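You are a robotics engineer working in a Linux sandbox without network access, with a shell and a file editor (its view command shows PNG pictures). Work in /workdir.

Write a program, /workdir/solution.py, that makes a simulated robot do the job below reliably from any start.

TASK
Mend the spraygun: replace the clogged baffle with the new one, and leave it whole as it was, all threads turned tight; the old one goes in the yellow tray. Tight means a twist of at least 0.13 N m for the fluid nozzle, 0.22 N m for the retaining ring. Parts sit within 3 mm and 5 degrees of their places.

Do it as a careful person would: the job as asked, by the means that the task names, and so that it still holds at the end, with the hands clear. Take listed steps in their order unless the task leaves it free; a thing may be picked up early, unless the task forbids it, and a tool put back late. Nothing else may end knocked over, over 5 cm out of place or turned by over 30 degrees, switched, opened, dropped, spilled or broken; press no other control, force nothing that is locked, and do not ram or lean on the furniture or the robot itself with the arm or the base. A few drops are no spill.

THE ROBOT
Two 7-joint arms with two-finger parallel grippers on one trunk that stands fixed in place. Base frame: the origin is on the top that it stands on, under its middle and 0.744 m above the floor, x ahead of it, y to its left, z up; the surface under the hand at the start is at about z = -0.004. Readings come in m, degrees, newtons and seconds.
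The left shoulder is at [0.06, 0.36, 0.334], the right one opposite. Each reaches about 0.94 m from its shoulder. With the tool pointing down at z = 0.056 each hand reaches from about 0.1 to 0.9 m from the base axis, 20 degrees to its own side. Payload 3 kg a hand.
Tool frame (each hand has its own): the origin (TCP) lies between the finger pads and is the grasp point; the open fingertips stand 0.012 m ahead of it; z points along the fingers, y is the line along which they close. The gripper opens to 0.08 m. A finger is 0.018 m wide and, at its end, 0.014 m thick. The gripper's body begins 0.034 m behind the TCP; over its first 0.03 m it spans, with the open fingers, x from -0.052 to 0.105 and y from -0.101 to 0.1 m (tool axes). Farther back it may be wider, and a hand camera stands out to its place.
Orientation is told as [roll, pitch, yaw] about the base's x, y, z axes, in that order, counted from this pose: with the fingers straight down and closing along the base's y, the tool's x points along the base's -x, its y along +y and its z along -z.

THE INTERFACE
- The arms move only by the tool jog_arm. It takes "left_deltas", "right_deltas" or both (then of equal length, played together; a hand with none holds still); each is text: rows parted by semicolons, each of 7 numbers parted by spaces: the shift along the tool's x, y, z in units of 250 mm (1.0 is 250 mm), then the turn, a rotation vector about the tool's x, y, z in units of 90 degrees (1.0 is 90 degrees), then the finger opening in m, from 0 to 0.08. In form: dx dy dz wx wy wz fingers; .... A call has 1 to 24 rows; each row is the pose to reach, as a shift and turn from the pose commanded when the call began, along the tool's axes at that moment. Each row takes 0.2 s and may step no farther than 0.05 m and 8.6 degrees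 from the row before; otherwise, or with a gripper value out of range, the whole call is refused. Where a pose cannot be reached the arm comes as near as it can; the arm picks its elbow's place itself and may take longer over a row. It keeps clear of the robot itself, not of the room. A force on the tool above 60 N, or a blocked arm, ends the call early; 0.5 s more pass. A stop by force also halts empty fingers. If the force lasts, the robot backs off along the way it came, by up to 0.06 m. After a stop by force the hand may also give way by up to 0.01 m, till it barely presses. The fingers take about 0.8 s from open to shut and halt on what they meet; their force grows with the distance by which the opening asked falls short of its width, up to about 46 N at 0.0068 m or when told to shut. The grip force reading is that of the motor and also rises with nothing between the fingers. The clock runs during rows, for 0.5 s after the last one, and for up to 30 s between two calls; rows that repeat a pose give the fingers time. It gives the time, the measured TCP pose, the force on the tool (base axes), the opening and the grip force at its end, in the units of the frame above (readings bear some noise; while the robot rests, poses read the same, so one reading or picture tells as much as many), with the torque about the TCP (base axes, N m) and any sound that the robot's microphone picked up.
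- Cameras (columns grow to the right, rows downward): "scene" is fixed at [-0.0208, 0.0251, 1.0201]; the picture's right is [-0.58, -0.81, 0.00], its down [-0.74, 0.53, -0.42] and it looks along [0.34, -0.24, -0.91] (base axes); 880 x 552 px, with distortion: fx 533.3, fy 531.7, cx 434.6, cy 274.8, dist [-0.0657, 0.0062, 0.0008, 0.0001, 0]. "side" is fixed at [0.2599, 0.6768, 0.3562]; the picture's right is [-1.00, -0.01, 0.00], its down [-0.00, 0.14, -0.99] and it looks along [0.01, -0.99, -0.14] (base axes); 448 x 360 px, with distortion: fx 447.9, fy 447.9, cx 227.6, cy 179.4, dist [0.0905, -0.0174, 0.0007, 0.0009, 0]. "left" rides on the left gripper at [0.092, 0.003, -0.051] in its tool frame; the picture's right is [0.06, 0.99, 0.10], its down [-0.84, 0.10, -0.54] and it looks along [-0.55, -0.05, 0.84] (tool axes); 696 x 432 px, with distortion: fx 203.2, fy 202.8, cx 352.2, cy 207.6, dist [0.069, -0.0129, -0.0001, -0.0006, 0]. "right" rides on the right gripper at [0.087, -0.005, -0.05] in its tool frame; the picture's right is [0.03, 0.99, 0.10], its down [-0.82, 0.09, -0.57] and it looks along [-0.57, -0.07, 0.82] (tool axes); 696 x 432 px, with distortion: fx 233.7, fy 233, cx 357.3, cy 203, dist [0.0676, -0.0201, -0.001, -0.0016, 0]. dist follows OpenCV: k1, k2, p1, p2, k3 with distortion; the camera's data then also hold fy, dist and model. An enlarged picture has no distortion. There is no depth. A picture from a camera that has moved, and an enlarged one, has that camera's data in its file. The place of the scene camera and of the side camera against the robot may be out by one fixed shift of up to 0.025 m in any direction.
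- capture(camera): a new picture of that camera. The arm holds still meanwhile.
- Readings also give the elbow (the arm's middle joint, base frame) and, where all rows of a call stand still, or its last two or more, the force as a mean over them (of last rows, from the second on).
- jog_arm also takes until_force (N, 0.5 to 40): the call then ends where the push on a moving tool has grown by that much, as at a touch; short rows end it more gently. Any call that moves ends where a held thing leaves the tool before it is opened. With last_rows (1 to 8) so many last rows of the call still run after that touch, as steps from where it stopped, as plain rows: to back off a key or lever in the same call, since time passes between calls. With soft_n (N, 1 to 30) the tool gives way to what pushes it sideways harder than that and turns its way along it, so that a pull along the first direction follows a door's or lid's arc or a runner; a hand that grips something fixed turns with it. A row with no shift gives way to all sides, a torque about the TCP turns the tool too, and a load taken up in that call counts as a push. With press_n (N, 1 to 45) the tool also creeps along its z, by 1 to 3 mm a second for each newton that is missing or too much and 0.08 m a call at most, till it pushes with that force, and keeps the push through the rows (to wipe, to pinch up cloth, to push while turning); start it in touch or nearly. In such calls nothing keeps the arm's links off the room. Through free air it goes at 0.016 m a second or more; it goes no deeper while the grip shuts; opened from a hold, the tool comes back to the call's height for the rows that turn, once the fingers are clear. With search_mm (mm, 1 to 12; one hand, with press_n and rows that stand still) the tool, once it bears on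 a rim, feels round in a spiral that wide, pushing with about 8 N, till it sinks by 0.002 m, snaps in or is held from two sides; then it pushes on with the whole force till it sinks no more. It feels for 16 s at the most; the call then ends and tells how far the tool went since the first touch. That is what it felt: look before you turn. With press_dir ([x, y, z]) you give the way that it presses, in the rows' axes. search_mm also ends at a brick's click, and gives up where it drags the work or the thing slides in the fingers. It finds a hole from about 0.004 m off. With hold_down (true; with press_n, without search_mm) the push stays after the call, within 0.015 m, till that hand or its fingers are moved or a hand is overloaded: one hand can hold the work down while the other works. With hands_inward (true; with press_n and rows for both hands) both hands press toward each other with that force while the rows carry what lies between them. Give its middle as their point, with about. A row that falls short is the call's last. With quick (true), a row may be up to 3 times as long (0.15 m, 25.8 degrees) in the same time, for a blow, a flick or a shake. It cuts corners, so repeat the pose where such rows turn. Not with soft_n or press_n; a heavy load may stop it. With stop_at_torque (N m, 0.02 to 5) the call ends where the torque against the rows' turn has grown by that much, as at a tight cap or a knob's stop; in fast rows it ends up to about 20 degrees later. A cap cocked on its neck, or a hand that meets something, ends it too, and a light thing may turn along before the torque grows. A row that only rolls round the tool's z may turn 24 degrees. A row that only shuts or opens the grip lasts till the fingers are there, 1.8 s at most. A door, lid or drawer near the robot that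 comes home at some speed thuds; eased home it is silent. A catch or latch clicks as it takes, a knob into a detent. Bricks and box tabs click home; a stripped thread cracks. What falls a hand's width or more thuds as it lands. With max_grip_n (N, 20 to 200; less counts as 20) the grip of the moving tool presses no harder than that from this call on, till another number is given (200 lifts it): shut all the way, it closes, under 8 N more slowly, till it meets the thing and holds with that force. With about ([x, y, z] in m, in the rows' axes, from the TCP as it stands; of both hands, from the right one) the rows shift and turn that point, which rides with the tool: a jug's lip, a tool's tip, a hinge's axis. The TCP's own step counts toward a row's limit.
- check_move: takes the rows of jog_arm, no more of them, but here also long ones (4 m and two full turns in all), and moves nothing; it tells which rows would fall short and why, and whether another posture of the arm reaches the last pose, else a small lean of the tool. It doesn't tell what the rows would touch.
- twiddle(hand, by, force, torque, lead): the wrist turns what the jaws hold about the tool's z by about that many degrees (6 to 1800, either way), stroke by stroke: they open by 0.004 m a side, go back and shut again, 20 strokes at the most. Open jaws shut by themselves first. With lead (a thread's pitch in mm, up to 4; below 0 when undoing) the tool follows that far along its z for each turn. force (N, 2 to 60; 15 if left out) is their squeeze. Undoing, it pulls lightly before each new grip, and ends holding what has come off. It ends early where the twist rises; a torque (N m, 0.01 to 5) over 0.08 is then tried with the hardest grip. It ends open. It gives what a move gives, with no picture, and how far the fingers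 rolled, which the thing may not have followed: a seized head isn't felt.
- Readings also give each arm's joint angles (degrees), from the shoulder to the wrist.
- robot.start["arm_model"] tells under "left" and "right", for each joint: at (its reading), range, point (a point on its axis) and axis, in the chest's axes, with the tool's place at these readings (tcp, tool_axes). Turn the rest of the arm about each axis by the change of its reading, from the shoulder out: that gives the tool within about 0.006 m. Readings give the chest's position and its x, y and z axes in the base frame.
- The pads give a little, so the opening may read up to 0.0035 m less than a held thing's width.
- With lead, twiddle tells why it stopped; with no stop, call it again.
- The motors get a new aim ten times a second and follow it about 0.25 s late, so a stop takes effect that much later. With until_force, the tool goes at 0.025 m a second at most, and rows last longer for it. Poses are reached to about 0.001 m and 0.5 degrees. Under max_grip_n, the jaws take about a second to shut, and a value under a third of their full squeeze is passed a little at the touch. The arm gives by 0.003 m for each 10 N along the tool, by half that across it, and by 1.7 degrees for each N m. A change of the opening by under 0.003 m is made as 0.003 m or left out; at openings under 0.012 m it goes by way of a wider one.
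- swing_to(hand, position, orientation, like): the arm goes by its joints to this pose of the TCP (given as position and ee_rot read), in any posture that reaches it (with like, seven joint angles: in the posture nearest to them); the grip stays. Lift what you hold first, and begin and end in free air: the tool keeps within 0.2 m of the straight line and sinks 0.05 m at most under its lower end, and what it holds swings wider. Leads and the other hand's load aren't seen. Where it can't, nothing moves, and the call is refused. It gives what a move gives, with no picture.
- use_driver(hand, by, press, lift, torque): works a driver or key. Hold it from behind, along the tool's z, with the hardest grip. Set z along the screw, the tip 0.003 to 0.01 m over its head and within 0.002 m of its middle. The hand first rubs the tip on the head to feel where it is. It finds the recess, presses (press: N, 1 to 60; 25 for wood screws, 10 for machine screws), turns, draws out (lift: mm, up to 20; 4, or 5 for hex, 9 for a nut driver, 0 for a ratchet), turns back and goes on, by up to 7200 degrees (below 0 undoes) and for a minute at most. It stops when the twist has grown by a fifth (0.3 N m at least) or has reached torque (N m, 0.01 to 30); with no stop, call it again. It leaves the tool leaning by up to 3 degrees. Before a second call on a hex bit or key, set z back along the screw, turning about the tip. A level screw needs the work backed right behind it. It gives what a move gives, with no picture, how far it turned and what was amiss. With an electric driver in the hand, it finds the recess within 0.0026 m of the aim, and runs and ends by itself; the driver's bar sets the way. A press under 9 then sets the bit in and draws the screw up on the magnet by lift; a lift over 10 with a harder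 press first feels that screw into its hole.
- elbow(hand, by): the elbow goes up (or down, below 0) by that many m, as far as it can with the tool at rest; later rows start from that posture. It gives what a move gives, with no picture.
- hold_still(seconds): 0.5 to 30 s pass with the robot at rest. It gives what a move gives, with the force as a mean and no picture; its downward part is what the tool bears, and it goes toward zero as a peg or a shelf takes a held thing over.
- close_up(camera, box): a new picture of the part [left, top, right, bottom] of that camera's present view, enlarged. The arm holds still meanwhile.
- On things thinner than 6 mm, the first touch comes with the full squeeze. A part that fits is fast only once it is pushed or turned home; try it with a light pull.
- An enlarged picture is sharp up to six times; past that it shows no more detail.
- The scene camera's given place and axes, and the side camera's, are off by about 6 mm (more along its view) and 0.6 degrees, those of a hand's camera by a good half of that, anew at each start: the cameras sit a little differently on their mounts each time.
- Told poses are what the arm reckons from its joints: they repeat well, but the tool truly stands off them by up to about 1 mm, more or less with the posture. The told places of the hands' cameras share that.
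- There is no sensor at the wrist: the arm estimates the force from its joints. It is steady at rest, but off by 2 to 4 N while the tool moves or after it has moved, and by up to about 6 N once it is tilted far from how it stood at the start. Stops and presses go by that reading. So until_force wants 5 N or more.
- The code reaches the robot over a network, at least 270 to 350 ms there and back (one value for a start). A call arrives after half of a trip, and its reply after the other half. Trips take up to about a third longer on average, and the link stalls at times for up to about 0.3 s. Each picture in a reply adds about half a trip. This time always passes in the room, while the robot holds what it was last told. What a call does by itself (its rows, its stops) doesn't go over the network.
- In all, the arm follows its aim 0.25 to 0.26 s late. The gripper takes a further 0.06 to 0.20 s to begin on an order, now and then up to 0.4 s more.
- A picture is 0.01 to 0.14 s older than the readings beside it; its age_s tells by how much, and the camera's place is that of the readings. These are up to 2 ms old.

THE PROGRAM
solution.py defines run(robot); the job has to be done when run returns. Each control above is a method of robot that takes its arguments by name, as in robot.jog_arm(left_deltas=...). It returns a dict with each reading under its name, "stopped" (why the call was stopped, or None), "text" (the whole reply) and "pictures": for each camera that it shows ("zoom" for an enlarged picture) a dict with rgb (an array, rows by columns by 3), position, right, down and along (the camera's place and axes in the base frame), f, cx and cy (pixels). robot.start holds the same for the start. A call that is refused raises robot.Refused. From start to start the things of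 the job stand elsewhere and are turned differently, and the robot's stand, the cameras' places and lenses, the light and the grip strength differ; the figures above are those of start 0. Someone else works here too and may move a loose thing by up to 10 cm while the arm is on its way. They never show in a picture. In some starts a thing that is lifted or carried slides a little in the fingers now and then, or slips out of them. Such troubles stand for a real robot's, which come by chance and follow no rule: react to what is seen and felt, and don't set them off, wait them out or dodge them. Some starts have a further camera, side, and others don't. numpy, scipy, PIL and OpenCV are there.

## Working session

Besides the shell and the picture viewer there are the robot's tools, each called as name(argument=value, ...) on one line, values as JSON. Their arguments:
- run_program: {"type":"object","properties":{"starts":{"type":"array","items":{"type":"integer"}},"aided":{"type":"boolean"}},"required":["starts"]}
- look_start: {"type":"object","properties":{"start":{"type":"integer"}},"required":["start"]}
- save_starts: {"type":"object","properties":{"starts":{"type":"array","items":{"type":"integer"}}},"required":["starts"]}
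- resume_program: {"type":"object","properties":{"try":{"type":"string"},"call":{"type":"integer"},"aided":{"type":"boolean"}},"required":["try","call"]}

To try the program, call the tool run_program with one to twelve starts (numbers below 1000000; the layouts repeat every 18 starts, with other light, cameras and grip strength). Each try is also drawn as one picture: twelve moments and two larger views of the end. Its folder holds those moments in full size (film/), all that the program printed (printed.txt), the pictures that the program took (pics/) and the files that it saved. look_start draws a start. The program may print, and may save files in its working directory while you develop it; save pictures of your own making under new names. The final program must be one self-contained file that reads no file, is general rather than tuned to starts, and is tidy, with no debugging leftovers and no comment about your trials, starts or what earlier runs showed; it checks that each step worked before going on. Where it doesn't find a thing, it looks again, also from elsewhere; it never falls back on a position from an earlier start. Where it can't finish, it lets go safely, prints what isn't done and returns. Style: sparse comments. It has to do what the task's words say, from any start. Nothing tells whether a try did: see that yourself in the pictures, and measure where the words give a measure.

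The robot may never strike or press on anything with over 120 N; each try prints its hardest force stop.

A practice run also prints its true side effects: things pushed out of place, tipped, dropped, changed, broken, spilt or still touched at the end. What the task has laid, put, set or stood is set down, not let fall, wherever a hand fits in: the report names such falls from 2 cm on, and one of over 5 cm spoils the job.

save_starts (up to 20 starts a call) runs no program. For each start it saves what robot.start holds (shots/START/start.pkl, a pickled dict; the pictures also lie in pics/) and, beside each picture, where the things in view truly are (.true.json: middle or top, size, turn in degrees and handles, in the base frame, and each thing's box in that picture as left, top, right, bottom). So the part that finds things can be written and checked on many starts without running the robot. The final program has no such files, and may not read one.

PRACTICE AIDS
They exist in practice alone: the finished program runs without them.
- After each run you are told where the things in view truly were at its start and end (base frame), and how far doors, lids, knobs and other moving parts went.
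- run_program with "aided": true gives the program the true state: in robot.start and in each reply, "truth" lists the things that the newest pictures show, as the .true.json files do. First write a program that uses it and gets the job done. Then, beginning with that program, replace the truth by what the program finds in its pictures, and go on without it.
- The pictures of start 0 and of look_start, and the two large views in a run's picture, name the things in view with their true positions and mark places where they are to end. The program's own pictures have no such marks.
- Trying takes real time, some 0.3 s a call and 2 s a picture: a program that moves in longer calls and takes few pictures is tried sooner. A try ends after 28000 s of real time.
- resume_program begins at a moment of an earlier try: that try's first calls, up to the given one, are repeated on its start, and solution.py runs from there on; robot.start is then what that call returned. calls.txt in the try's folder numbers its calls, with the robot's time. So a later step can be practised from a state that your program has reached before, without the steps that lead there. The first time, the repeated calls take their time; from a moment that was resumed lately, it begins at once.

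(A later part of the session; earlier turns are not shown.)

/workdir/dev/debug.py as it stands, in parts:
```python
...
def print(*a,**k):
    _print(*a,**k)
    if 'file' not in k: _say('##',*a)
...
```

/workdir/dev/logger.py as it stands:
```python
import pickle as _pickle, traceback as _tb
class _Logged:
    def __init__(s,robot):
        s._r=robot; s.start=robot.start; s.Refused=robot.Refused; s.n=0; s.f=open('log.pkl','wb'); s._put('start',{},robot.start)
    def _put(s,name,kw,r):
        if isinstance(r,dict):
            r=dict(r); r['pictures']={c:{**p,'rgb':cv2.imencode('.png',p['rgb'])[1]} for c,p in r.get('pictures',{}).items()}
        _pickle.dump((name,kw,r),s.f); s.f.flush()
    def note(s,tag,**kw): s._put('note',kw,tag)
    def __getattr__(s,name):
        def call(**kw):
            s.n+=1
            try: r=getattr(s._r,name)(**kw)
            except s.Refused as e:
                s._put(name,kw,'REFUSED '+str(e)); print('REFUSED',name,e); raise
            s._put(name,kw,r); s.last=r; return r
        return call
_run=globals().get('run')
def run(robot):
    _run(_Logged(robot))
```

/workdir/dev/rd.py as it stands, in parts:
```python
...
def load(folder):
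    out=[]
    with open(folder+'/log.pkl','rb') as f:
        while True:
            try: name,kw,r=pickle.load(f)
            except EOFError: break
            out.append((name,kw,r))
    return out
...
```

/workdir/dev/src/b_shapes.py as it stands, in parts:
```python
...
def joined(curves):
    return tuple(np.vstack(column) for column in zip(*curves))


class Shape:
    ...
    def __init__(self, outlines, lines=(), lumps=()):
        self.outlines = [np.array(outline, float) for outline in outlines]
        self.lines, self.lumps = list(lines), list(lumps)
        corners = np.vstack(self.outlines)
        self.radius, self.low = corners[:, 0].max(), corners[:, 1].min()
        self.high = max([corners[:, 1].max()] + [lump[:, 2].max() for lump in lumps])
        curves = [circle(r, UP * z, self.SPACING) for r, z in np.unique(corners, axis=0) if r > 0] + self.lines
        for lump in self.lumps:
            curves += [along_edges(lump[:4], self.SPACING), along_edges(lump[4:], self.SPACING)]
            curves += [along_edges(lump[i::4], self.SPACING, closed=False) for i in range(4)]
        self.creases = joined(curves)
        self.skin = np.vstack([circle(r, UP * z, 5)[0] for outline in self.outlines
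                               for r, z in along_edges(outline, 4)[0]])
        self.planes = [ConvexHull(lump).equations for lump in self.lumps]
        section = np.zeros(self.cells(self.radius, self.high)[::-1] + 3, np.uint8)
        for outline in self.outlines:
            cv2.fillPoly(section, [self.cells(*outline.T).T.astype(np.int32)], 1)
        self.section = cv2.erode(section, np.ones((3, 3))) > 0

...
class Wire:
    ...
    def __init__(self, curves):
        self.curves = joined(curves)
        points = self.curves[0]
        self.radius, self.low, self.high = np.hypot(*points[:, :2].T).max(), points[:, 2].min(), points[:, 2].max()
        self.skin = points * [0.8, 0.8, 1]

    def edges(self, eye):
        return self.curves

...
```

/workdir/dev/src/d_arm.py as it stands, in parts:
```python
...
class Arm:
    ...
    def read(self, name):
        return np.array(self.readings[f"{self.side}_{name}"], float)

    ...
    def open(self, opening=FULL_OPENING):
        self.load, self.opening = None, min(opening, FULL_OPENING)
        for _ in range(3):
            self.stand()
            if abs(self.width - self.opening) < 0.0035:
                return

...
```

```bash
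cd /workdir && cat dev/build.py dev/debug.py dev/rd.py; ls dev runs
```

```text
import glob,sys
src=''.join(open(f).read() for f in sorted(glob.glob('/workdir/dev/src/*.py'))).rstrip()+'\n'
open('/workdir/dev/sol.py','w').write(src)
if len(sys.argv)>1:
    extra='' if sys.argv[1]=='final' else '\n\n'+open('/workdir/dev/logger.py').read()+''.join('\n\n'+open(f).read() for f in sys.argv[1:] if f!='log')
    open('/workdir/solution.py','w').write(src+extra)
print(len(src.splitlines()),'lines')
import time as _time, os as _os
np.set_printoptions(precision=1,suppress=True,linewidth=200)
_os.makedirs('fit',exist_ok=True)
_dbg=open('debug.txt','w'); _R=[None]
def _say(*a): print('[%d]'%_R[0].n,*a,file=_dbg,flush=True)
_print=print
def print(*a,**k):
    _print(*a,**k)
    if 'file' not in k: _say('##',*a)
_spot=spot
def spot(view,guesses,colour,within,normal,give,twists,screens=()):
    t=_time.process_time(); r=_spot(view,guesses,colour,within,normal,give,twists,screens); b=r.body
    name={id(RING_SHAPE):'ring',id(CAP_SHAPE):'cap',id(NOZZLE_SHAPE):'nozzle',id(BAFFLE_SHAPE):'baffle',id(BLOCK_SHAPE):'block'}.get(id(b.shape),'head')
    import sys; who=sys._getframe(1).f_code.co_name
    _say(who,name,'sup %.2f'%r.support,'o',b.origin*1000,'d',(b.origin-guesses[0].origin)*1000,'lean %.1f yaw %.1f s %.3f rng %.2f n %d t %.1f'%(upright_tilt(b) if 'hand' in who else b.lean,b.yaw,b.scale,view.range_to(b.middle),len(guesses),_time.process_time()-t))
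    e=r.edges; im=np.clip(e.view.rgb,0,255).astype(np.uint8)[...,::-1]; k=400/im.shape[0]
    im=cv2.resize(im,(400,400),interpolation=cv2.INTER_CUBIC); uv,n=e.of_body(b,screens)
    if len(uv):
        for p,q in zip((uv+.5)*k-.5,e.across(uv,n,np.linspace(-1,1,5)).max(1)): cv2.circle(im,(int(p[0]*16),int(p[1]*16)),8,(0,255,0) if q>.4 else (0,0,255),-1,cv2.LINE_AA,4)
    cv2.putText(im,'%.2f'%r.support,(3,395),0,0.6,(255,0,255),2)
    cv2.imwrite('fit/%04d_%s_%s.jpg'%(_R[0].n,name,who.split('_')[-1]),im)
    _R[0].note('spot',name=name,who=who,support=r.support,body=(b.origin,b.axes,b.scale),cam=(view.origin,view.axes,view.grey),guess=(guesses[0].origin,guesses[0].axes))
    return r
def _trace(cls,name,fmt):
    f=getattr(cls,name)
    def g(self,*a,**k):
        t=_time.process_time(); r=f(self,*a,**k)
        m=fmt(self,a,k,r)
        if m is not None: _say(name,*m,*(['t %.1f'%(_time.process_time()-t)] if _time.process_time()-t>1 else []))
        return r
    setattr(cls,name,g)
_P=lambda p:np.r_[p[:3]*1000,p[3:]]
_trace(Arm,'twiddle',lambda s,a,k,r:(s.side,k,r,s.point*1000,'w %.1f'%(s.width*1000)))
_trace(Arm,'shut',lambda s,a,k,r:(s.side,'w %.1f'%(r*1000),s.read('grip_force'),s.point*1000))
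_trace(Arm,'feel',lambda s,a,k,r:(s.side,'TOUCH',(s.point-a[0][:3])*1000,s.read('force')) if r else None)
_trace(Job,'lower',lambda s,a,k,r:(type(a[1]).__name__,r,'off',(a[0].point-a[2][:3])*1000,_P(a[2])))
_trace(Job,'reach_for',lambda s,a,k,r:(a[0].name,r[0].side,_P(r[1][-1]),r[0].read('joint angles')))
_trace(Eyes,'measure_head',lambda s,a,k,r:(a[0].side,len(a[1]),r and (r.origin*1000,round(r.yaw,1),round(r.scale,3)),_P(a[0].camera.correction)))
_trace(Eyes,'take_stock',lambda s,a,k,r:('table %.1f gun %.1f'%(s.bench.table*1000,s.bench.gun.yaw),_P(s.cameras[0].correction),'easel',[(e.centre*1000,round(bearing(e.axes[:,0]))) for e in s.bench.easel[1:]]))
_trace(Bench,'find_tray',lambda s,a,k,r:(r,r and (s.tray.centre*1000,round(bearing(s.tray.axes[:,0])))))
def run(robot):
    _R[0]=_Logged(robot); _run(_R[0]); _say('cpu',_time.process_time())
import pickle,glob,cv2,numpy as np,sys
sys.path.insert(0,'/workdir/dev')
def load(folder):
    out=[]
    with open(folder+'/log.pkl','rb') as f:
        while True:
            try: name,kw,r=pickle.load(f)
            except EOFError: break
            out.append((name,kw,r))
    return out
def dec(r):
    r=dict(r); r['pictures']={c:{**p,'rgb':cv2.imdecode(p['rgb'],1) if p['rgb'].ndim<3 else p['rgb']} for c,p in r.get('pictures',{}).items()}
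    return r
def folders(pat): return sorted(glob.glob('/workdir/runs/'+pat),key=lambda s:int(s.split('start')[-1]))
COL=folders('019_*')+folders('020_*')+folders('021_*')
def tagged(log):
    """(tag, kw, readings, reply) for each picture call"""
    rd={}; tag=None; tk={}; out=[]
    for name,kw,r in log:
        if name=='note': tag,tk=r,kw; continue
        if isinstance(r,dict):
            rd.update({k:v for k,v in r.items() if k.startswith(('left_','right_'))})
            if name in('capture','close_up'): out.append((tag,tk,dict(rd),kw,r))
    return out
def truth(log):
    T={}
    for name,kw,r in log:
        if isinstance(r,dict):
            for t in r.get('truth',[]) or []: T.setdefault(t['name'],t)
    return T
class FakeRobot:
    class Refused(Exception): pass
    def __init__(s,log): s.start=dec(log[0][2])
def draw(edges,body=None,screens=(),k=2,text=None,pts=None):
    im=np.clip(edges.view.rgb,0,255).astype(np.uint8)[...,::-1]
    im=cv2.resize(im,None,fx=k,fy=k,interpolation=cv2.INTER_CUBIC)
    if body is not None:
        uv,n=edges.of_body(body,screens)
        if len(uv):
            s=edges.across(uv,n,np.linspace(-1,1,5)).max(1)
            for p,q in zip((uv+.5)*k-.5,s): cv2.circle(im,(int(round(p[0]*16)),int(round(p[1]*16))),10,(0,255,0) if q>.4 else (0,0,255),-1,cv2.LINE_AA,4)
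    if text: cv2.putText(im,text,(3,14),0,0.5,(255,0,255),1)
    return im
def sheet(ims,cols,out='/workdir/pics/m.jpg',w=None):
    if w: ims=[cv2.resize(i,(w,int(i.shape[0]*w/i.shape[1])),interpolation=cv2.INTER_AREA) for i in ims]
    H=max(i.shape[0] for i in ims); W=max(i.shape[1] for i in ims)
    ims=[np.pad(i,((0,H-i.shape[0]),(0,W-i.shape[1]),(0,0))) for i in ims]
    while len(ims)%cols: ims.append(np.zeros_like(ims[0]))
    cv2.imwrite(out,np.vstack([np.hstack(ims[i:i+cols]) for i in range(0,len(ims),cols)]))
def vote_map(items,shape,rmax,zlo,zhi,step=0.15,k=4):
    """items: (edges, body, screens)"""
    import sol
    rs=np.arange(0.5,rmax,step); zs=np.arange(zlo,zhi,step); ang=np.radians(np.arange(0,360,10.))
    acc=np.zeros((len(zs),len(rs))); cnt=acc.copy()
    big=sol.Shape(shape.outlines,lumps=shape.lumps); big.section=cv2.erode(big.section.astype(np.uint8),np.ones((7,7)))>0
    for it in items:
        e,b=it[:2]
        eye=b.local(e.view.origin); a=ang+np.arctan2(eye[1],eye[0])
        P=np.stack([rs[None,:,None]*np.cos(a)+0*zs[:,None,None],rs[None,:,None]*np.sin(a)+0*zs[:,None,None],zs[:,None,None]+0*rs[None,:,None]+0*a],-1)
        Tn=np.broadcast_to(np.stack([-np.sin(a),np.cos(a),0*a],-1),P.shape)
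        Pc=P[::5,::5].reshape(-1,3)
        vis=~big.contains(Pc[:,None]+sol.unit(eye-Pc)[:,None]*np.geomspace(1.2,50,16)[:,None]).any(1)
        if len(it)>2:
            W=b.world(Pc); m=W[:,None]+sol.unit(e.view.origin-W)[:,None]*np.geomspace(.001,.06,12)[:,None]
            for sc in it[2]: vis&=sc.distance(m).min(1)>0
        vis=vis.reshape(P[::5,::5].shape[:3]).repeat(5,0).repeat(5,1)[:len(zs),:len(rs)]
        uv,n=e.outline(b.world(P.reshape(-1,3)),Tn.reshape(-1,3)@b.axes.T)
        c=cv2.remap(e.field,uv.reshape(len(zs),-1,2).astype('f4'),None,cv2.INTER_LINEAR).reshape(-1,4)
        s=(c*sol.direction_code(*n.T)).sum(-1).reshape(P.shape[:3])
        acc+=(s*vis).sum(-1); cnt+=vis.sum(-1)
    M=acc/(cnt+2*len(items))
    from scipy import ndimage
    pk=np.argwhere((M==ndimage.maximum_filter(M,7))&(M>0.13))
    for i,j in pk: print('r %.2f z %.2f  %.2f'%(rs[j],zs[i],M[i,j]),end=' | ')
    print()
    im=cv2.applyColorMap(np.clip(M*500,0,255).astype(np.uint8),cv2.COLORMAP_INFERNO)
    im=cv2.resize(im,None,fx=k,fy=k)
    for o in shape.outlines: cv2.polylines(im,[np.int32(((o-[rs[0],zs[0]])/step+.5)*k)],True,(0,255,0),1)
    return im[::-1].copy()
dev:
__pycache__
build.py
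cal1.py
cal2.py
collect1.py
debug.py
lib.py
logger.py
mont.py
pr.sh
rd.py
sol.py
src
t_survey.py

runs:
002_start0
004_start0
005_start0
006_start0
007_start0
008_start0
009_start0
010_start0
011_start0
012_start0
013_start0
014_start0
015_start0
016_start0
017_start0
019_start36
020_start37
020_start38
020_start39
020_start40
020_start41
020_start42
020_start43
020_start44
020_start45
021_start46
021_start47
021_start48
021_start49
021_start50
021_start51
021_start52
021_start53
022_start39
```

```bash
cd /workdir && cat dev/logger.py && python3 - <<'E'
import re
p='dev/src/b_shapes.py'; s=open(p).read()
s=s.replace("self.curves = joined(curves)\n        points = self.curves[0]","self.creases = joined(curves)\n        points = self.creases[0]").replace("return self.curves","return self.creases")
open(p,'w').write(s)
E
grep -n "self.curves" dev/src/*.py; cat runs/022_start39/debug.txt; python3 dev/build.py dev/debug.py
```

```text
import pickle as _pickle, traceback as _tb
class _Logged:
    def __init__(s,robot):
        s._r=robot; s.start=robot.start; s.Refused=robot.Refused; s.n=0; s.f=open('log.pkl','wb'); s._put('start',{},robot.start)
    def _put(s,name,kw,r):
        if isinstance(r,dict):
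            r=dict(r); r['pictures']={c:{**p,'rgb':cv2.imencode('.png',p['rgb'])[1]} for c,p in r.get('pictures',{}).items()}
        _pickle.dump((name,kw,r),s.f); s.f.flush()
    def note(s,tag,**kw): s._put('note',kw,tag)
    def __getattr__(s,name):
        def call(**kw):
            s.n+=1
            try: r=getattr(s._r,name)(**kw)
            except s.Refused as e:
                s._put(name,kw,'REFUSED '+str(e)); print('REFUSED',name,e); raise
            s._put(name,kw,r); s.last=r; return r
        return call
_run=globals().get('run')
def run(robot):
    _run(_Logged(robot))
[19] sight_head head sup 0.59 o [262.   25.4 144.2] d [-1.8 -6.1  0.3] lean 0.0 yaw 87.3 s 1.000 rng 0.58 n 72 t 1.5
[20] align_scene head sup 0.58 o [266.1  28.1 145.1] d [4.1 2.7 0.9] lean 0.0 yaw 87.1 s 1.000 rng 0.94 n 1 t 0.2
[29] sight_head head sup 0.61 o [258.8  16.9 141.1] d [-3.4 -8.6 -2.8] lean 0.0 yaw 88.1 s 1.000 rng 0.20 n 72 t 1.5
[32] sight_head head sup 0.60 o [258.9  15.5 139.7] d [-2.3 -0.2 -4.2] lean 0.0 yaw 88.7 s 1.000 rng 0.14 n 72 t 1.4
[35] sight_head head sup 0.62 o [258.2  17.4 139.6] d [-1.8 -1.8 -4.3] lean 0.0 yaw 87.6 s 1.000 rng 0.14 n 72 t 1.4
[38] sight_head head sup 0.65 o [256.6  16.2 139.5] d [ 2.2 -1.7 -4.3] lean 0.0 yaw 88.4 s 1.000 rng 0.14 n 72 t 1.4
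[38] measure_head left 2 (array([257.8,  16.1, 137.2]), np.float64(88.4), np.float64(1.019)) [-1.9 -0.2  9.2  0.2  0.3 -0.3] t 6.4
[44] sight_head head sup 0.56 o [258.2  15.2 140.7] d [ -3.6 -10.   -3.1] lean 0.0 yaw 87.4 s 1.000 rng 0.19 n 72 t 1.4
[47] sight_head head sup 0.61 o [257.7  14.8 139.3] d [ 2.2  0.  -4.6] lean 0.0 yaw 87.8 s 1.000 rng 0.14 n 72 t 1.4
[50] sight_head head sup 0.62 o [258.2  15.  139.2] d [-0.7  3.9 -4.7] lean 0.0 yaw 88.3 s 1.000 rng 0.14 n 72 t 1.6
[53] sight_head head sup 0.59 o [258.2  15.7 139.1] d [-3.5 -1.3 -4.7] lean 0.0 yaw 88.1 s 1.000 rng 0.14 n 72 t 1.6
[53] measure_head right 2 (array([257.9,  15.2, 137.4]), np.float64(88.0), np.float64(1.016)) [1.  2.  9.  0.5 0.1 0.1] t 6.8
[64] align_scene head sup 0.59 o [264.2  24.8 137.4] d [6.4 9.1 0.1] lean 0.0 yaw 87.5 s 1.018 rng 0.95 n 1 t 0.2
[67] find_tray True (array([ 260. , -328. ,    9.9]), 96) t 1.3
1805 lines
```

run_program(starts=[39], aided=true)

```text
start 39: the program ran to its end; ended at 5046 s after 10981 calls; force stops 0; side effects: none; picture: runs/023_start39/film.png
truly, at the start (base frame, m): baffle middle [0.077, -0.154, 0.003], turned 100.0 degrees; air cap middle [0.258, 0.016, 0.162], turned -92.0 degrees; retaining ring middle [0.258, 0.016, 0.141], turned -92.0 degrees; yellow tray top [0.257, -0.326, 0.002], turned -84.0 degrees; leaflet middle [0.534, -0.023, 0.121], turned -106.0 degrees
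truly, at the end (base frame, m): baffle middle [0.077, -0.154, 0.003], turned 100.0 degrees; air cap middle [0.134, 0.148, 0.014], turned -76.0 degrees; retaining ring middle [0.262, 0.213, 0.01], turned 102.0 degrees; clogged baffle middle [0.252, -0.333, 0.007], turned -107.0 degrees; yellow tray top [0.257, -0.326, 0.002], turned -84.0 degrees; yellow tray middle [0.257, -0.326, 0.01], turned -84.0 degrees
done: find the gun
done: find the new baffle
done: take the retaining ring off
done: take the air cap off
done: take the fluid nozzle out
done: put the clogged baffle in the tray
no way was found to take the new baffle; trying again
no way was found to take the new baffle; trying again
no way was found to take the new baffle; trying again
no way was found to take the new baffle; trying again
no way was found to take the new baffle; trying again
no way was found to take the new baffle; trying again
no way was found to take the new baffle; trying again
no way was found to take the new baffle; trying again
no way was found to take the new baffle; trying again
stopped: the new baffle could not be brought to its place
not done: fit the new baffle; fit and tighten the fluid nozzle; fit the air cap; fit and tighten the retaining ring
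```

```bash
cd /workdir && cut -c1-220 runs/023_start39/debug.txt | tail -n +14 | head -90; ls runs/023_start39/fit | wc -l; awk '{print $2}' runs/023_start39/calls.txt | sort | uniq -c | sort -rn | head; head -5 runs/023_start39/calls.txt
```

```text
[67] find_tray True (array([ 258. , -328. ,   10.3]), 96) t 1.3
[68] sight_loose block sup 0.30 o [193.6 209.9  12.5] d [  7.6 -26.1  -0. ] lean 0.4 yaw 108.3 s 1.016 rng 0.87 n 12 t 0.2
[69] sight_loose block sup 0.29 o [ 198.6 -172.9   12.5] d [16.6 21.1 -0. ] lean 0.7 yaw 72.3 s 1.016 rng 0.84 n 12 t 0.2
[70] sight_loose block sup 0.49 o [372.4 170.8  12.5] d [-3.6 24.8 -0. ] lean 2.3 yaw 84.8 s 1.016 rng 0.81 n 12 t 0.2
[70] take_stock table -1.7 gun -91.8 [15.7  2.2  0.   0.   0.   0. ] easel [(array([582.4, -39.2,  86.5]), -107)] t 22.0
[70] ## done: find the gun
[73] find_tray True (array([ 258. , -328. ,   10.3]), 96) t 1.3
[74] sight_loose baffle sup 0.70 o [  75.5 -154.1   -1.7] d [-0.5 -0.1  0. ] lean 0.7 yaw 24.4 s 1.016 rng 1.08 n 27 t 0.3
[79] sight_loose baffle sup 0.78 o [  77.2 -153.5   -1.5] d [1.7 0.5 0.2] lean 0.3 yaw 24.7 s 1.016 rng 0.14 n 30 t 0.4
[79] ## done: find the new baffle
[82] sight_on_gun ring sup 0.61 o [257.8  15.1 130.4] d [-0.1 -0.3  0.2] lean 0.5 yaw 87.6 s 1.016 rng 0.14 n 9 t 0.4
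[85] reach_for retaining ring right [257.8  15.3 153.6 105.    0. ] [  3.7 -23.8  59.5 147.8  27.6  48.2 -63.3] t 1.1
[86] sight_on_gun ring sup 0.61 o [258.   15.1 130.1] d [ 0.  -0.3 -0. ] lean 0.5 yaw 87.4 s 1.016 rng 0.16 n 9 t 0.4
[92] twiddle right {'by': -1800, 'force': 60, 'lead': -1.25} (860.0, '') [257.7  15.7 157.8] w 59.7
[93] twiddle right {'by': -1800, 'force': 60, 'lead': -1.25} (180.0, 'it has come off its thread and is still held') [257.9  15.3 164.8] w 38.7
[95] look_in_hand ring sup 0.61 o [ 0.4 -0.2 25.3] d [-0.  -0.2  1.7] lean -0.8 yaw -75.0 s 1.016 rng 0.10 n 21 t 0.4
[100] look_in_hand ring sup 0.59 o [ 1.1  0.4 25.1] d [ 0.7  0.6 -0.2] lean -0.9 yaw -75.0 s 1.016 rng 0.10 n 21 t 0.4
[104] feel right TOUCH [0.1 0.2 9. ] [-0.6 -0.6  0. ]
[104] lower OnTable True off [0.1 0.2 1. ] [261.8 212.4  23.4 120.   -0.9]
[107] sight_loose ring sup 0.58 o [262.1 212.4  -0.5] d [0.3 0.6 0.4] lean 0.3 yaw 14.4 s 1.016 rng 0.15 n 27 t 0.6
[107] ## done: take the retaining ring off
[110] sight_on_gun cap sup 0.67 o [257.7  15.3 148. ] d [-0.2 -0.   0.3] lean 0.2 yaw -91.5 s 1.016 rng 0.14 n 20 t 0.6
[113] reach_for air cap right [257.7  15.4 165.6 105.    0. ] [ 33.4 -14.2  29.4 148.9   9.5  44.  -49.8] t 34.9
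[114] sight_on_gun cap sup 0.67 o [257.7  15.3 147.5] d [-0.3 -0.1 -0.2] lean 0.2 yaw -91.5 s 1.016 rng 0.14 n 20 t 0.5
[122] shut right w 24.3 31.3 [257.4  14.8 165.2]
[124] look_in_hand cap sup 0.60 o [-1.1 -0.  18. ] d [-0.3 -0.   0.2] lean 0.1 yaw -163.5 s 1.016 rng 0.10 n 21 t 0.5
[128] look_in_hand cap sup 0.60 o [-1.   0.1 18.3] d [0.1 0.1 0.3] lean -0.0 yaw -163.5 s 1.016 rng 0.10 n 21 t 0.5
[132] feel right TOUCH [0.4 0.  8.4] [-1.5  0.   1.1]
[132] lower OnTable True off [0.4 0.  0.4] [134.4 146.8  16.7 120.   -0. ]
[135] sight_loose cap sup 0.65 o [133.9 147.8  -1. ] d [-0.3  0.2  0.3] lean 0.3 yaw -76.3 s 1.016 rng 0.14 n 108 t 1.3
[135] ## done: take the air cap off
[138] sight_on_gun nozzle sup 0.55 o [257.4  15.9 138.5] d [-0.5  0.6 -0.3] lean 2.6 yaw 88.3 s 1.016 rng 0.14 n 9 t 0.2
[141] reach_for fluid nozzle right [257.8  15.1 162.7  90.    0. ] [ 29.6 -14.4  33.3 149.   11.4  43.8 -36.4]
[142] sight_on_gun nozzle sup 0.52 o [257.6  16.1 138.6] d [-0.3  0.8 -0.3] lean 2.8 yaw 88.4 s 1.016 rng 0.15 n 9 t 0.2
[147] twiddle right {'by': -1800, 'force': 60, 'lead': -1.0} (880.0, '') [257.9  15.8 164.1] w 26.1
[148] twiddle right {'by': -1800, 'force': 60, 'lead': -1.0} (350.0, 'it has come off its thread and is still held') [257.4  15.6 169.4] w 16.2
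[150] look_in_hand nozzle sup 0.47 o [-2.5  0.1 25. ] d [-2.5  0.1  0.9] lean 0.3 yaw -90.3 s 1.016 rng 0.10 n 21 t 0.2
[154] sight_loose block sup 0.47 o [373.3 175.9  12.4] d [ 0.9  5.1 -0.1] lean 3.4 yaw 84.8 s 1.016 rng 0.16 n 24 t 0.2
[155] look_in_hand nozzle sup 0.48 o [-2.1 -0.6 24.1] d [ 0.4 -0.6 -0.8] lean 0.2 yaw -90.3 s 1.016 rng 0.10 n 21 t 0.2
[159] feel right TOUCH [-0.4  1.2  6.6] [-1.8 -0.8  1.1]
[159] lower InRest True off [-0.4  1.2 -0.4] [373.3 173.9  27.8 105.    0.2]
[162] sight_loose nozzle sup 0.55 o [372.4 175.7   3.2] d [-0.5 -1.4  0.1] lean 0.7 yaw 15.0 s 1.016 rng 0.15 n 25 t 0.3
[162] ## done: take the fluid nozzle out
[165] sight_on_gun baffle sup 0.68 o [257.7  15.2 137.1] d [-0.2 -0.1 -0.2] lean 1.1 yaw 103.2 s 1.016 rng 0.14 n 11 t 0.2
[352] reach_for clogged baffle left [ 258.    15.9  151.9 -120.   -10. ] [ -11.8  -47.2   70.   152.9   63.2   63.1 -107.3] t 22.3
[353] sight_on_gun baffle sup 0.68 o [257.5  15.9 137. ] d [-0.2  0.1 -0.8] lean 0.1 yaw 103.7 s 1.016 rng 0.14 n 11 t 0.3
[358] shut left w 24.0 24.8 [257.7  15.9 152. ]
[360] look_in_hand baffle sup 0.55 o [ 0.  -0.1 16.4] d [-2.4 -0.1  1.6] lean -9.8 yaw -43.6 s 1.016 rng 0.10 n 21 t 0.2
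[363] find_tray True (array([ 250. , -334. ,   10.3]), 96)
[364] look_in_hand baffle sup 0.57 o [ 0.3 -0.4 16.1] d [ 0.2 -0.3 -0.3] lean -9.7 yaw -44.0 s 1.016 rng 0.10 n 21 t 0.2
[368] feel left TOUCH [ 0.1 -0.8  7.6] [ 0.3 -0.3 -0.2]
[368] lower InTray True off [ 0.1 -0.8 -0.4] [ 252.  -332.6   18.2 -135.    -9.7]
[371] sight_loose baffle sup 0.69 o [ 251.1 -333.9    2. ] d [1.  0.9 0.1] lean 0.6 yaw 88.5 s 1.016 rng 0.14 n 30 t 0.4
[371] ## done: put the clogged baffle in the tray
[375] sight_loose baffle sup 0.72 o [  76.5 -154.3   -1.4] d [-0.7 -0.8  0. ] lean 0.6 yaw 25.2 s 1.016 rng 0.14 n 30 t 0.4
[1543] ## no way was found to take the new baffle; trying again
[1593] sight_loose baffle sup 0.73 o [  76.4 -154.3   -1.4] d [-0.1 -0.  -0. ] lean 0.8 yaw 25.2 s 1.016 rng 0.14 n 30 t 0.4
[2720] ## no way was found to take the new baffle; trying again
[2722] sight_loose baffle sup 0.74 o [  76.4 -154.4   -1.4] d [-0. -0. -0.] lean 0.9 yaw 25.2 s 1.016 rng 0.14 n 30 t 0.3
[3890] ## no way was found to take the new baffle; trying again
[3940] sight_loose baffle sup 0.74 o [  76.4 -154.4   -1.5] d [ 0.  -0.1 -0. ] lean 1.0 yaw 25.2 s 1.016 rng 0.14 n 30 t 0.4
[5067] ## no way was found to take the new baffle; trying again
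[5069] sight_loose baffle sup 0.75 o [  76.4 -154.5   -1.5] d [-0. -0. -0.] lean 1.1 yaw 25.2 s 1.016 rng 0.14 n 30 t 0.3
[6237] ## no way was found to take the new baffle; trying again
[6287] sight_loose baffle sup 0.75 o [  76.4 -154.4   -1.6] d [-0.   0.  -0.1] lean 0.8 yaw -4.7 s 1.016 rng 0.14 n 30 t 0.3
[7414] ## no way was found to take the new baffle; trying again
[7416] sight_loose baffle sup 0.75 o [  76.4 -154.5   -1.6] d [-0. -0.  0.] lean 1.1 yaw -4.7 s 1.016 rng 0.14 n 30 t 0.4
[8584] ## no way was found to take the new baffle; trying again
[8634] sight_loose baffle sup 0.75 o [  76.3 -154.5   -1.6] d [-0. -0.  0.] lean 1.2 yaw -4.7 s 1.016 rng 0.14 n 30 t 0.4
[9761] ## no way was found to take the new baffle; trying again
[9763] sight_loose baffle sup 0.75 o [  76.3 -154.5   -1.6] d [0. 0. 0.] lean 1.2 yaw -4.7 s 1.016 rng 0.14 n 30 t 0.4
[10931] ## no way was found to take the new baffle; trying again
[10981] sight_loose baffle sup 0.75 o [  76.3 -154.5   -1.6] d [-0. -0. -0.] lean 1.3 yaw -4.7 s 1.016 rng 0.14 n 30 t 0.3
[10981] ## stopped: the new baffle could not be brought to its place
[10981] ## not done: fit the new baffle; fit and tighten the fluid nozzle; fit the air cap; fit and tighten the retaining ring
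[10981] cpu 517.291899551
47
      1 999.7
      1 999.3
      1 998.9
      1 998.5
      1 998.1
      1 997.7
      1 997.3
      1 996.8
      1 996.4
      1 996.0
1 0.2 s check_move
2 4.7 s jog_arm
3 5.8 s jog_arm
4 6.1 s check_move
5 10.1 s jog_arm
```

View /workdir/runs/023_start39/film.png

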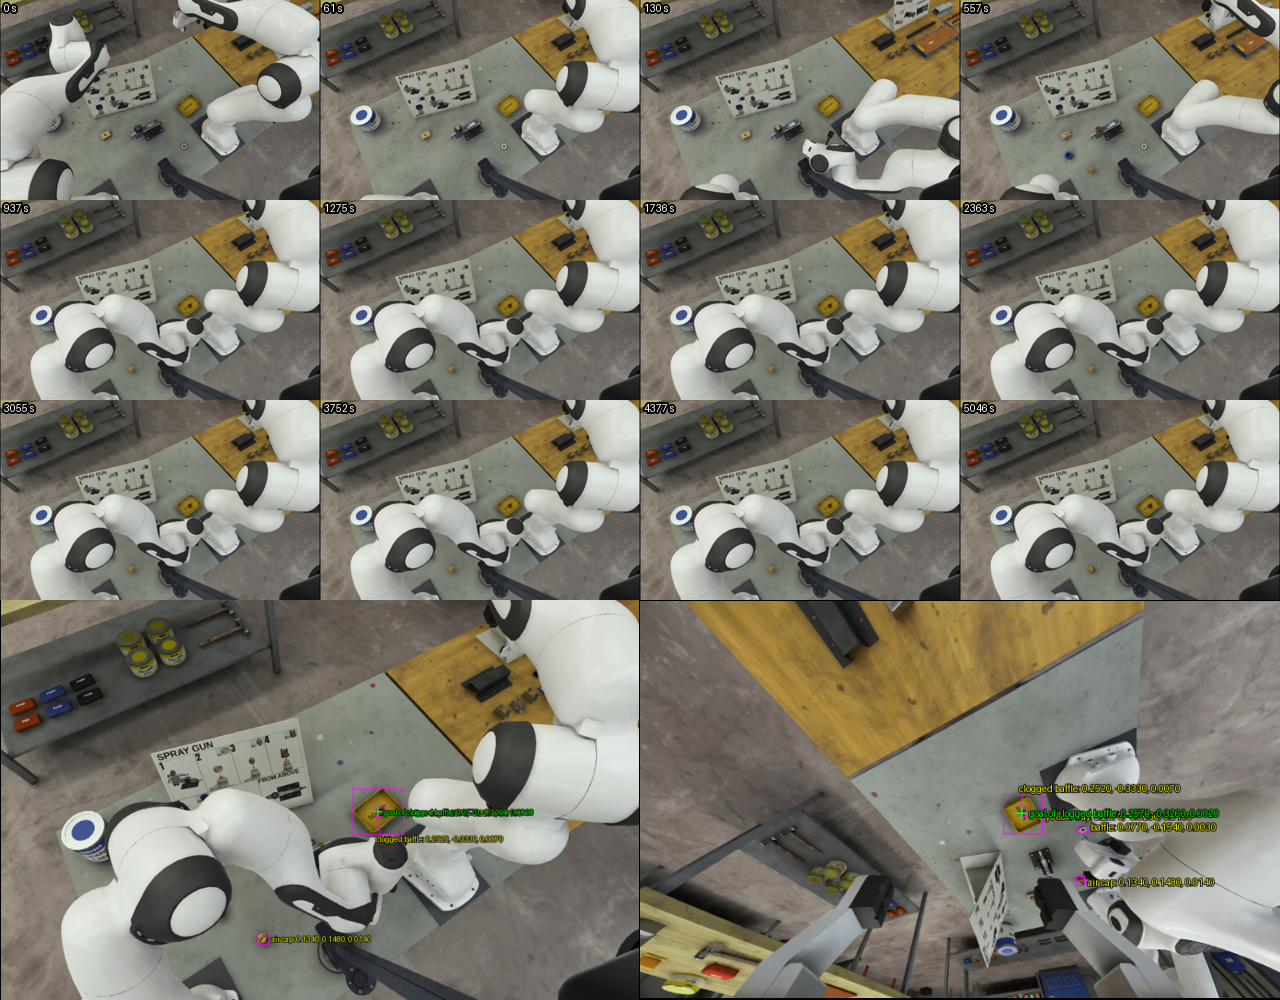

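```bash
cd /workdir && python3 - <<'E'
import sys; sys.path.insert(0,'dev')
import pickle,re,collections,numpy as np
f=open('runs/023_start39/log.pkl','rb'); n=-1; C=collections.Counter(); last=None
while n<1600:
    name,kw,r=pickle.load(f)
    if name=='note': continue
    n+=1
    if name=='check_move':
        t=r['text'] if isinstance(r,dict) else r
        key=re.sub(r'-?[\d.]+','#',t)[:260]
        key=re.sub(r'(#, )+#','#',key)
        C[key]+=1
        if C[key]<=2: print(n,list(kw)[0],len(list(kw.values())[0].split(';')),t[:700],{k:v for k,v in r.items() if k not in('text','pictures','truth')} if isinstance(r,dict) and len(C)<3 else '')
    elif 160<n<1600 and isinstance(r,dict) and name in('jog_arm','swing_to'):
        s='left' if 'left_deltas' in kw or kw.get('hand')=='left' else 'right'
        print(n,name,s,r[s+'_position'],r[s+'_ee_rot'],r[s+'_joint angles'])
print(C.most_common(8))
E
```

```text
1 left_deltas 4 every row is in reach {'stopped': None, 'every row is in reach': ''}
4 right_deltas 4 every row is in reach {'stopped': None, 'every row is in reach': ''}
161 jog_arm right [0.3739, 0.1723, 0.0938] [0.2, 0.1, 104.9] [44.1, 32.7, 15.7, 111.6, -13.8, 37.6, -36.4]
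164 jog_arm right [0.2583, 0.0146, 0.2126] [0.1, 0.1, 104.9] [39.8, -11.0, 22.9, 149.8, 6.6, 40.6, -47.6]
166 right_deltas 5 right hand would fall short: row 2, 3, 4, 5 (row 2: the arm would meet the robot's body; short by 0.021 m and 4.0 degrees; another posture of the arm reaches the last pose) {'stopped': None, 'right hand would fall short': "row 2, 3, 4, 5 (row 2: the arm would meet the robot's body; short by 0.021 m and 4.0 degrees; another posture of the arm reaches the last pose)"}
167 right_deltas 6 right hand would fall short: row 3, 4, 5, 6 (row 3: the arm would meet the robot's body; short by 0.014 m and 2.0 degrees; another posture of the arm reaches the last pose) {'stopped': None, 'right hand would fall short': "row 3, 4, 5, 6 (row 3: the arm would meet the robot's body; short by 0.014 m and 2.0 degrees; another posture of the arm reaches the last pose)"}
184 right_deltas 6 right hand would fall short: row 4, 5, 6 (row 4: joint 2, 4 at its end (1 is at the shoulder); short by 0.135 m and 0.0 degrees; another posture of the arm reaches the last pose) 
185 right_deltas 6 right hand would fall short: row 4, 5, 6 (row 4: joint 2, 4 at its end (1 is at the shoulder); short by 0.135 m and 0.0 degrees; another posture of the arm reaches the last pose) 
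302 jog_arm right [0.3225, -0.6406, 0.4589] [0.0, 0.0, 60.3] [15.0, -48.8, -42.5, 128.9, -30.5, 90.9, -77.0]
303 jog_arm right [0.3208, -0.6406, 0.4597] [-0.1, 0.0, 59.8] [14.7, -48.9, -42.3, 129.0, -30.5, 91.1, -76.7]
304 swing_to right [0.3208, -0.6397, 0.4598] [-0.1, 0.0, 59.9] [-44.4, -32.1, -2.1, 131.1, -1.1, 80.9, -105.8]
305 left_deltas 5 left hand would fall short: row 3, 4, 5 (row 3: the arm would meet the other arm; short by 0.248 m and 0.0 degrees; another posture of the arm reaches the last pose) 
306 left_deltas 6 left hand would fall short: row 4, 5, 6 (row 4: the arm would meet the other arm; short by 0.248 m and 0.0 degrees; another posture of the arm reaches the last pose) 
307 left_deltas 7 left hand would fall short: row 3, 5, 6, 7 (row 3: the arm is stretched; short by 0.013 m and 1.0 degrees; another posture of the arm reaches the last pose) 
310 left_deltas 8 left hand would fall short: row 4, 6, 7, 8 (row 4: the arm is stretched; short by 0.012 m and 1.0 degrees; another posture of the arm reaches the last pose) 
352 jog_arm left [0.2583, 0.0192, 0.2167] [0.1, -9.9, -119.8] [-11.8, -47.2, 70.0, 152.9, 63.2, 63.1, -107.3]
354 jog_arm left [0.2584, 0.019, 0.217] [0.1, -9.9, -119.8] [-11.7, -47.2, 70.0, 152.9, 63.2, 63.1, -107.3]
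355 jog_arm left [0.2591, 0.0184, 0.2167] [0.1, -9.9, -120.4] [-12.0, -46.9, 70.1, 152.7, 63.0, 63.0, -107.8]
356 jog_arm left [0.2579, 0.0158, 0.2017] [0.0, -9.9, -119.9] [-13.2, -45.4, 73.2, 153.0, 64.7, 60.4, -107.9]
357 jog_arm left [0.2578, 0.0159, 0.152] [0.0, -9.9, -119.8] [-20.1, -41.5, 84.6, 153.5, 71.5, 53.2, -112.0]
358 jog_arm left [0.2577, 0.0159, 0.152] [0.1, -9.9, -119.8] [-20.1, -41.6, 84.6, 153.5, 71.4, 53.2, -112.0]
359 jog_arm left [0.2586, 0.0184, 0.2167] [0.0, -9.9, -119.8] [-11.8, -46.7, 70.0, 152.8, 62.9, 62.8, -107.2]
362 jog_arm left [0.2656, -0.3208, 0.0841] [-0.2, -10.0, -135.2] [38.6, 54.5, 40.4, 89.6, -32.5, 44.9, -47.6]
365 jog_arm left [0.2574, -0.3266, 0.0844] [-0.2, -10.0, -135.2] [39.8, 54.9, 40.2, 88.7, -32.6, 45.2, -46.9]
366 jog_arm left [0.2517, -0.3329, 0.0348] [0.3, -9.9, -134.8] [43.1, 60.2, 37.0, 85.8, -34.6, 41.6, -45.5]
367 jog_arm left [0.2517, -0.3327, 0.0224] [0.1, -9.4, -134.8] [44.0, 61.5, 36.1, 84.7, -35.0, 41.4, -45.4]
368 jog_arm left [0.2521, -0.3334, 0.0178] [0.1, -9.6, -134.8] [44.2, 62.1, 36.0, 84.2, -35.0, 41.2, -45.6]
369 jog_arm left [0.2521, -0.3334, 0.0178] [0.1, -9.6, -134.8] [44.1, 62.1, 36.0, 84.2, -35.0, 41.2, -45.7]
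370 jog_arm left [0.2579, -0.3259, 0.0836] [0.1, -9.6, -135.4] [40.4, 54.5, 39.5, 88.9, -32.4, 44.9, -46.9]
374 jog_arm left [0.0765, -0.1529, 0.0739] [0.0, 0.1, -134.8] [39.2, 31.8, 45.1, 131.4, -43.7, 32.8, -16.4]
1063 right_deltas 5 right hand would fall short: row 2, 3, 4, 5 (row 2: the arm would meet the other arm; short by 0.063 m and 4.0 degrees; another posture of the arm reaches the last pose) 
1064 right_deltas 6 right hand would fall short: row 3, 4, 5, 6 (row 3: the arm would meet the other arm; short by 0.057 m and 4.0 degrees; another posture of the arm reaches the last pose) 
1066 right_deltas 5 right hand would fall short: row 2, 3, 4, 5 (row 2: the arm would meet the other arm; short by 0.066 m and 6.0 degrees; no clear posture reaches the last pose from here; it does with the tool turned by [-7.0, 13.0, -3.0] degrees about the base axes) 
1067 right_deltas 6 right hand would fall short: row 3, 4, 5, 6 (row 3: the arm would meet the other arm; short by 0.063 m and 5.0 degrees; no clear posture reaches the last pose from here; it does with the tool turned by [-7.0, 13.0, -3.0] degrees about the base axes) 
1287 right_deltas 5 right hand would fall short: row 3, 4, 5 (row 3: the arm would meet the robot's body; short by 0.303 m and 0.0 degrees; no clear posture reaches the last pose from here; it does with the tool turned by [14.0, -24.0, 10.0] degrees about the base axes) 
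1303 right_deltas 6 right hand would fall short: row 4, 5, 6 (row 4: the arm would meet the other arm; short by 0.302 m and 0.0 degrees; no clear posture reaches the last pose from here) 
1304 right_deltas 6 right hand would fall short: row 4, 5, 6 (row 4: the arm would meet the other arm; short by 0.302 m and 0.0 degrees; no clear posture reaches the last pose from here) 
1439 right_deltas 5 right hand would fall short: row 3, 4, 5 (row 3: the arm would meet the robot's body; short by 0.304 m and 0.0 degrees; no clear posture reaches the last pose from here) 
1440 right_deltas 6 right hand would fall short: row 4, 5, 6 (row 4: the arm would meet the robot's body; short by 0.304 m and 0.0 degrees; no clear posture reaches the last pose from here) 
1455 right_deltas 7 right hand would fall short: row 5, 6, 7 (row 5: joint 2, 7 at its end (1 is at the shoulder); short by 0.365 m and 0.0 degrees; no clear posture reaches the last pose from here) 
1456 right_deltas 8 right hand would fall short: row 6, 7, 8 (row 6: joint 2, 7 at its end (1 is at the shoulder); short by 0.365 m and 0.0 degrees; no clear posture reaches the last pose from here) 
1544 jog_arm right [0.3201, -0.6401, 0.4599] [-0.1, 0.0, 59.8] [-44.2, -32.2, -2.2, 131.2, -1.2, 80.9, -105.8]
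1551 right_deltas 3 right hand would fall short: row 3 (row 3: the arm would meet the robot's body; short by 0.31 m and 0.0 degrees; no clear posture reaches the last pose from here; it does with the tool turned by [24.0, 14.0, -13.0] degrees about the base axes) 
[('left hand would fall short: row # (row #: the arm would meet the other arm; short by # m and # degrees; another posture of the arm reaches the last pose)', 1039), ("right hand would fall short: row # (row #: the arm would meet the robot's body; short by # m and # degrees; another posture of the arm reaches the last pose)", 105), ('right hand would fall short: row # (row #: the arm would meet the other arm; short by # m and # degrees; another posture of the arm reaches the last pose)', 93), ('right hand would fall short: row # (row #: the arm would meet the other arm; short by # m and # degrees; no clear posture reaches the last pose from here; it does with the tool turned by [#] degrees about the base axes)', 49), ('right hand would fall short: row # (row #: joint # at its end (# is at the shoulder); short by # m and # degrees; another posture of the arm reaches the last pose)', 48), ('every row is in reach', 44), ('right hand would fall short: row # (row #: the arm would meet the other arm; short by # m and # degrees; no clear posture reaches the last pose from here)', 39), ('left hand would fall short: row # (row #: the arm is stretched; short by # m and # degrees; another posture of the arm reaches the last pose)', 9)]
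```

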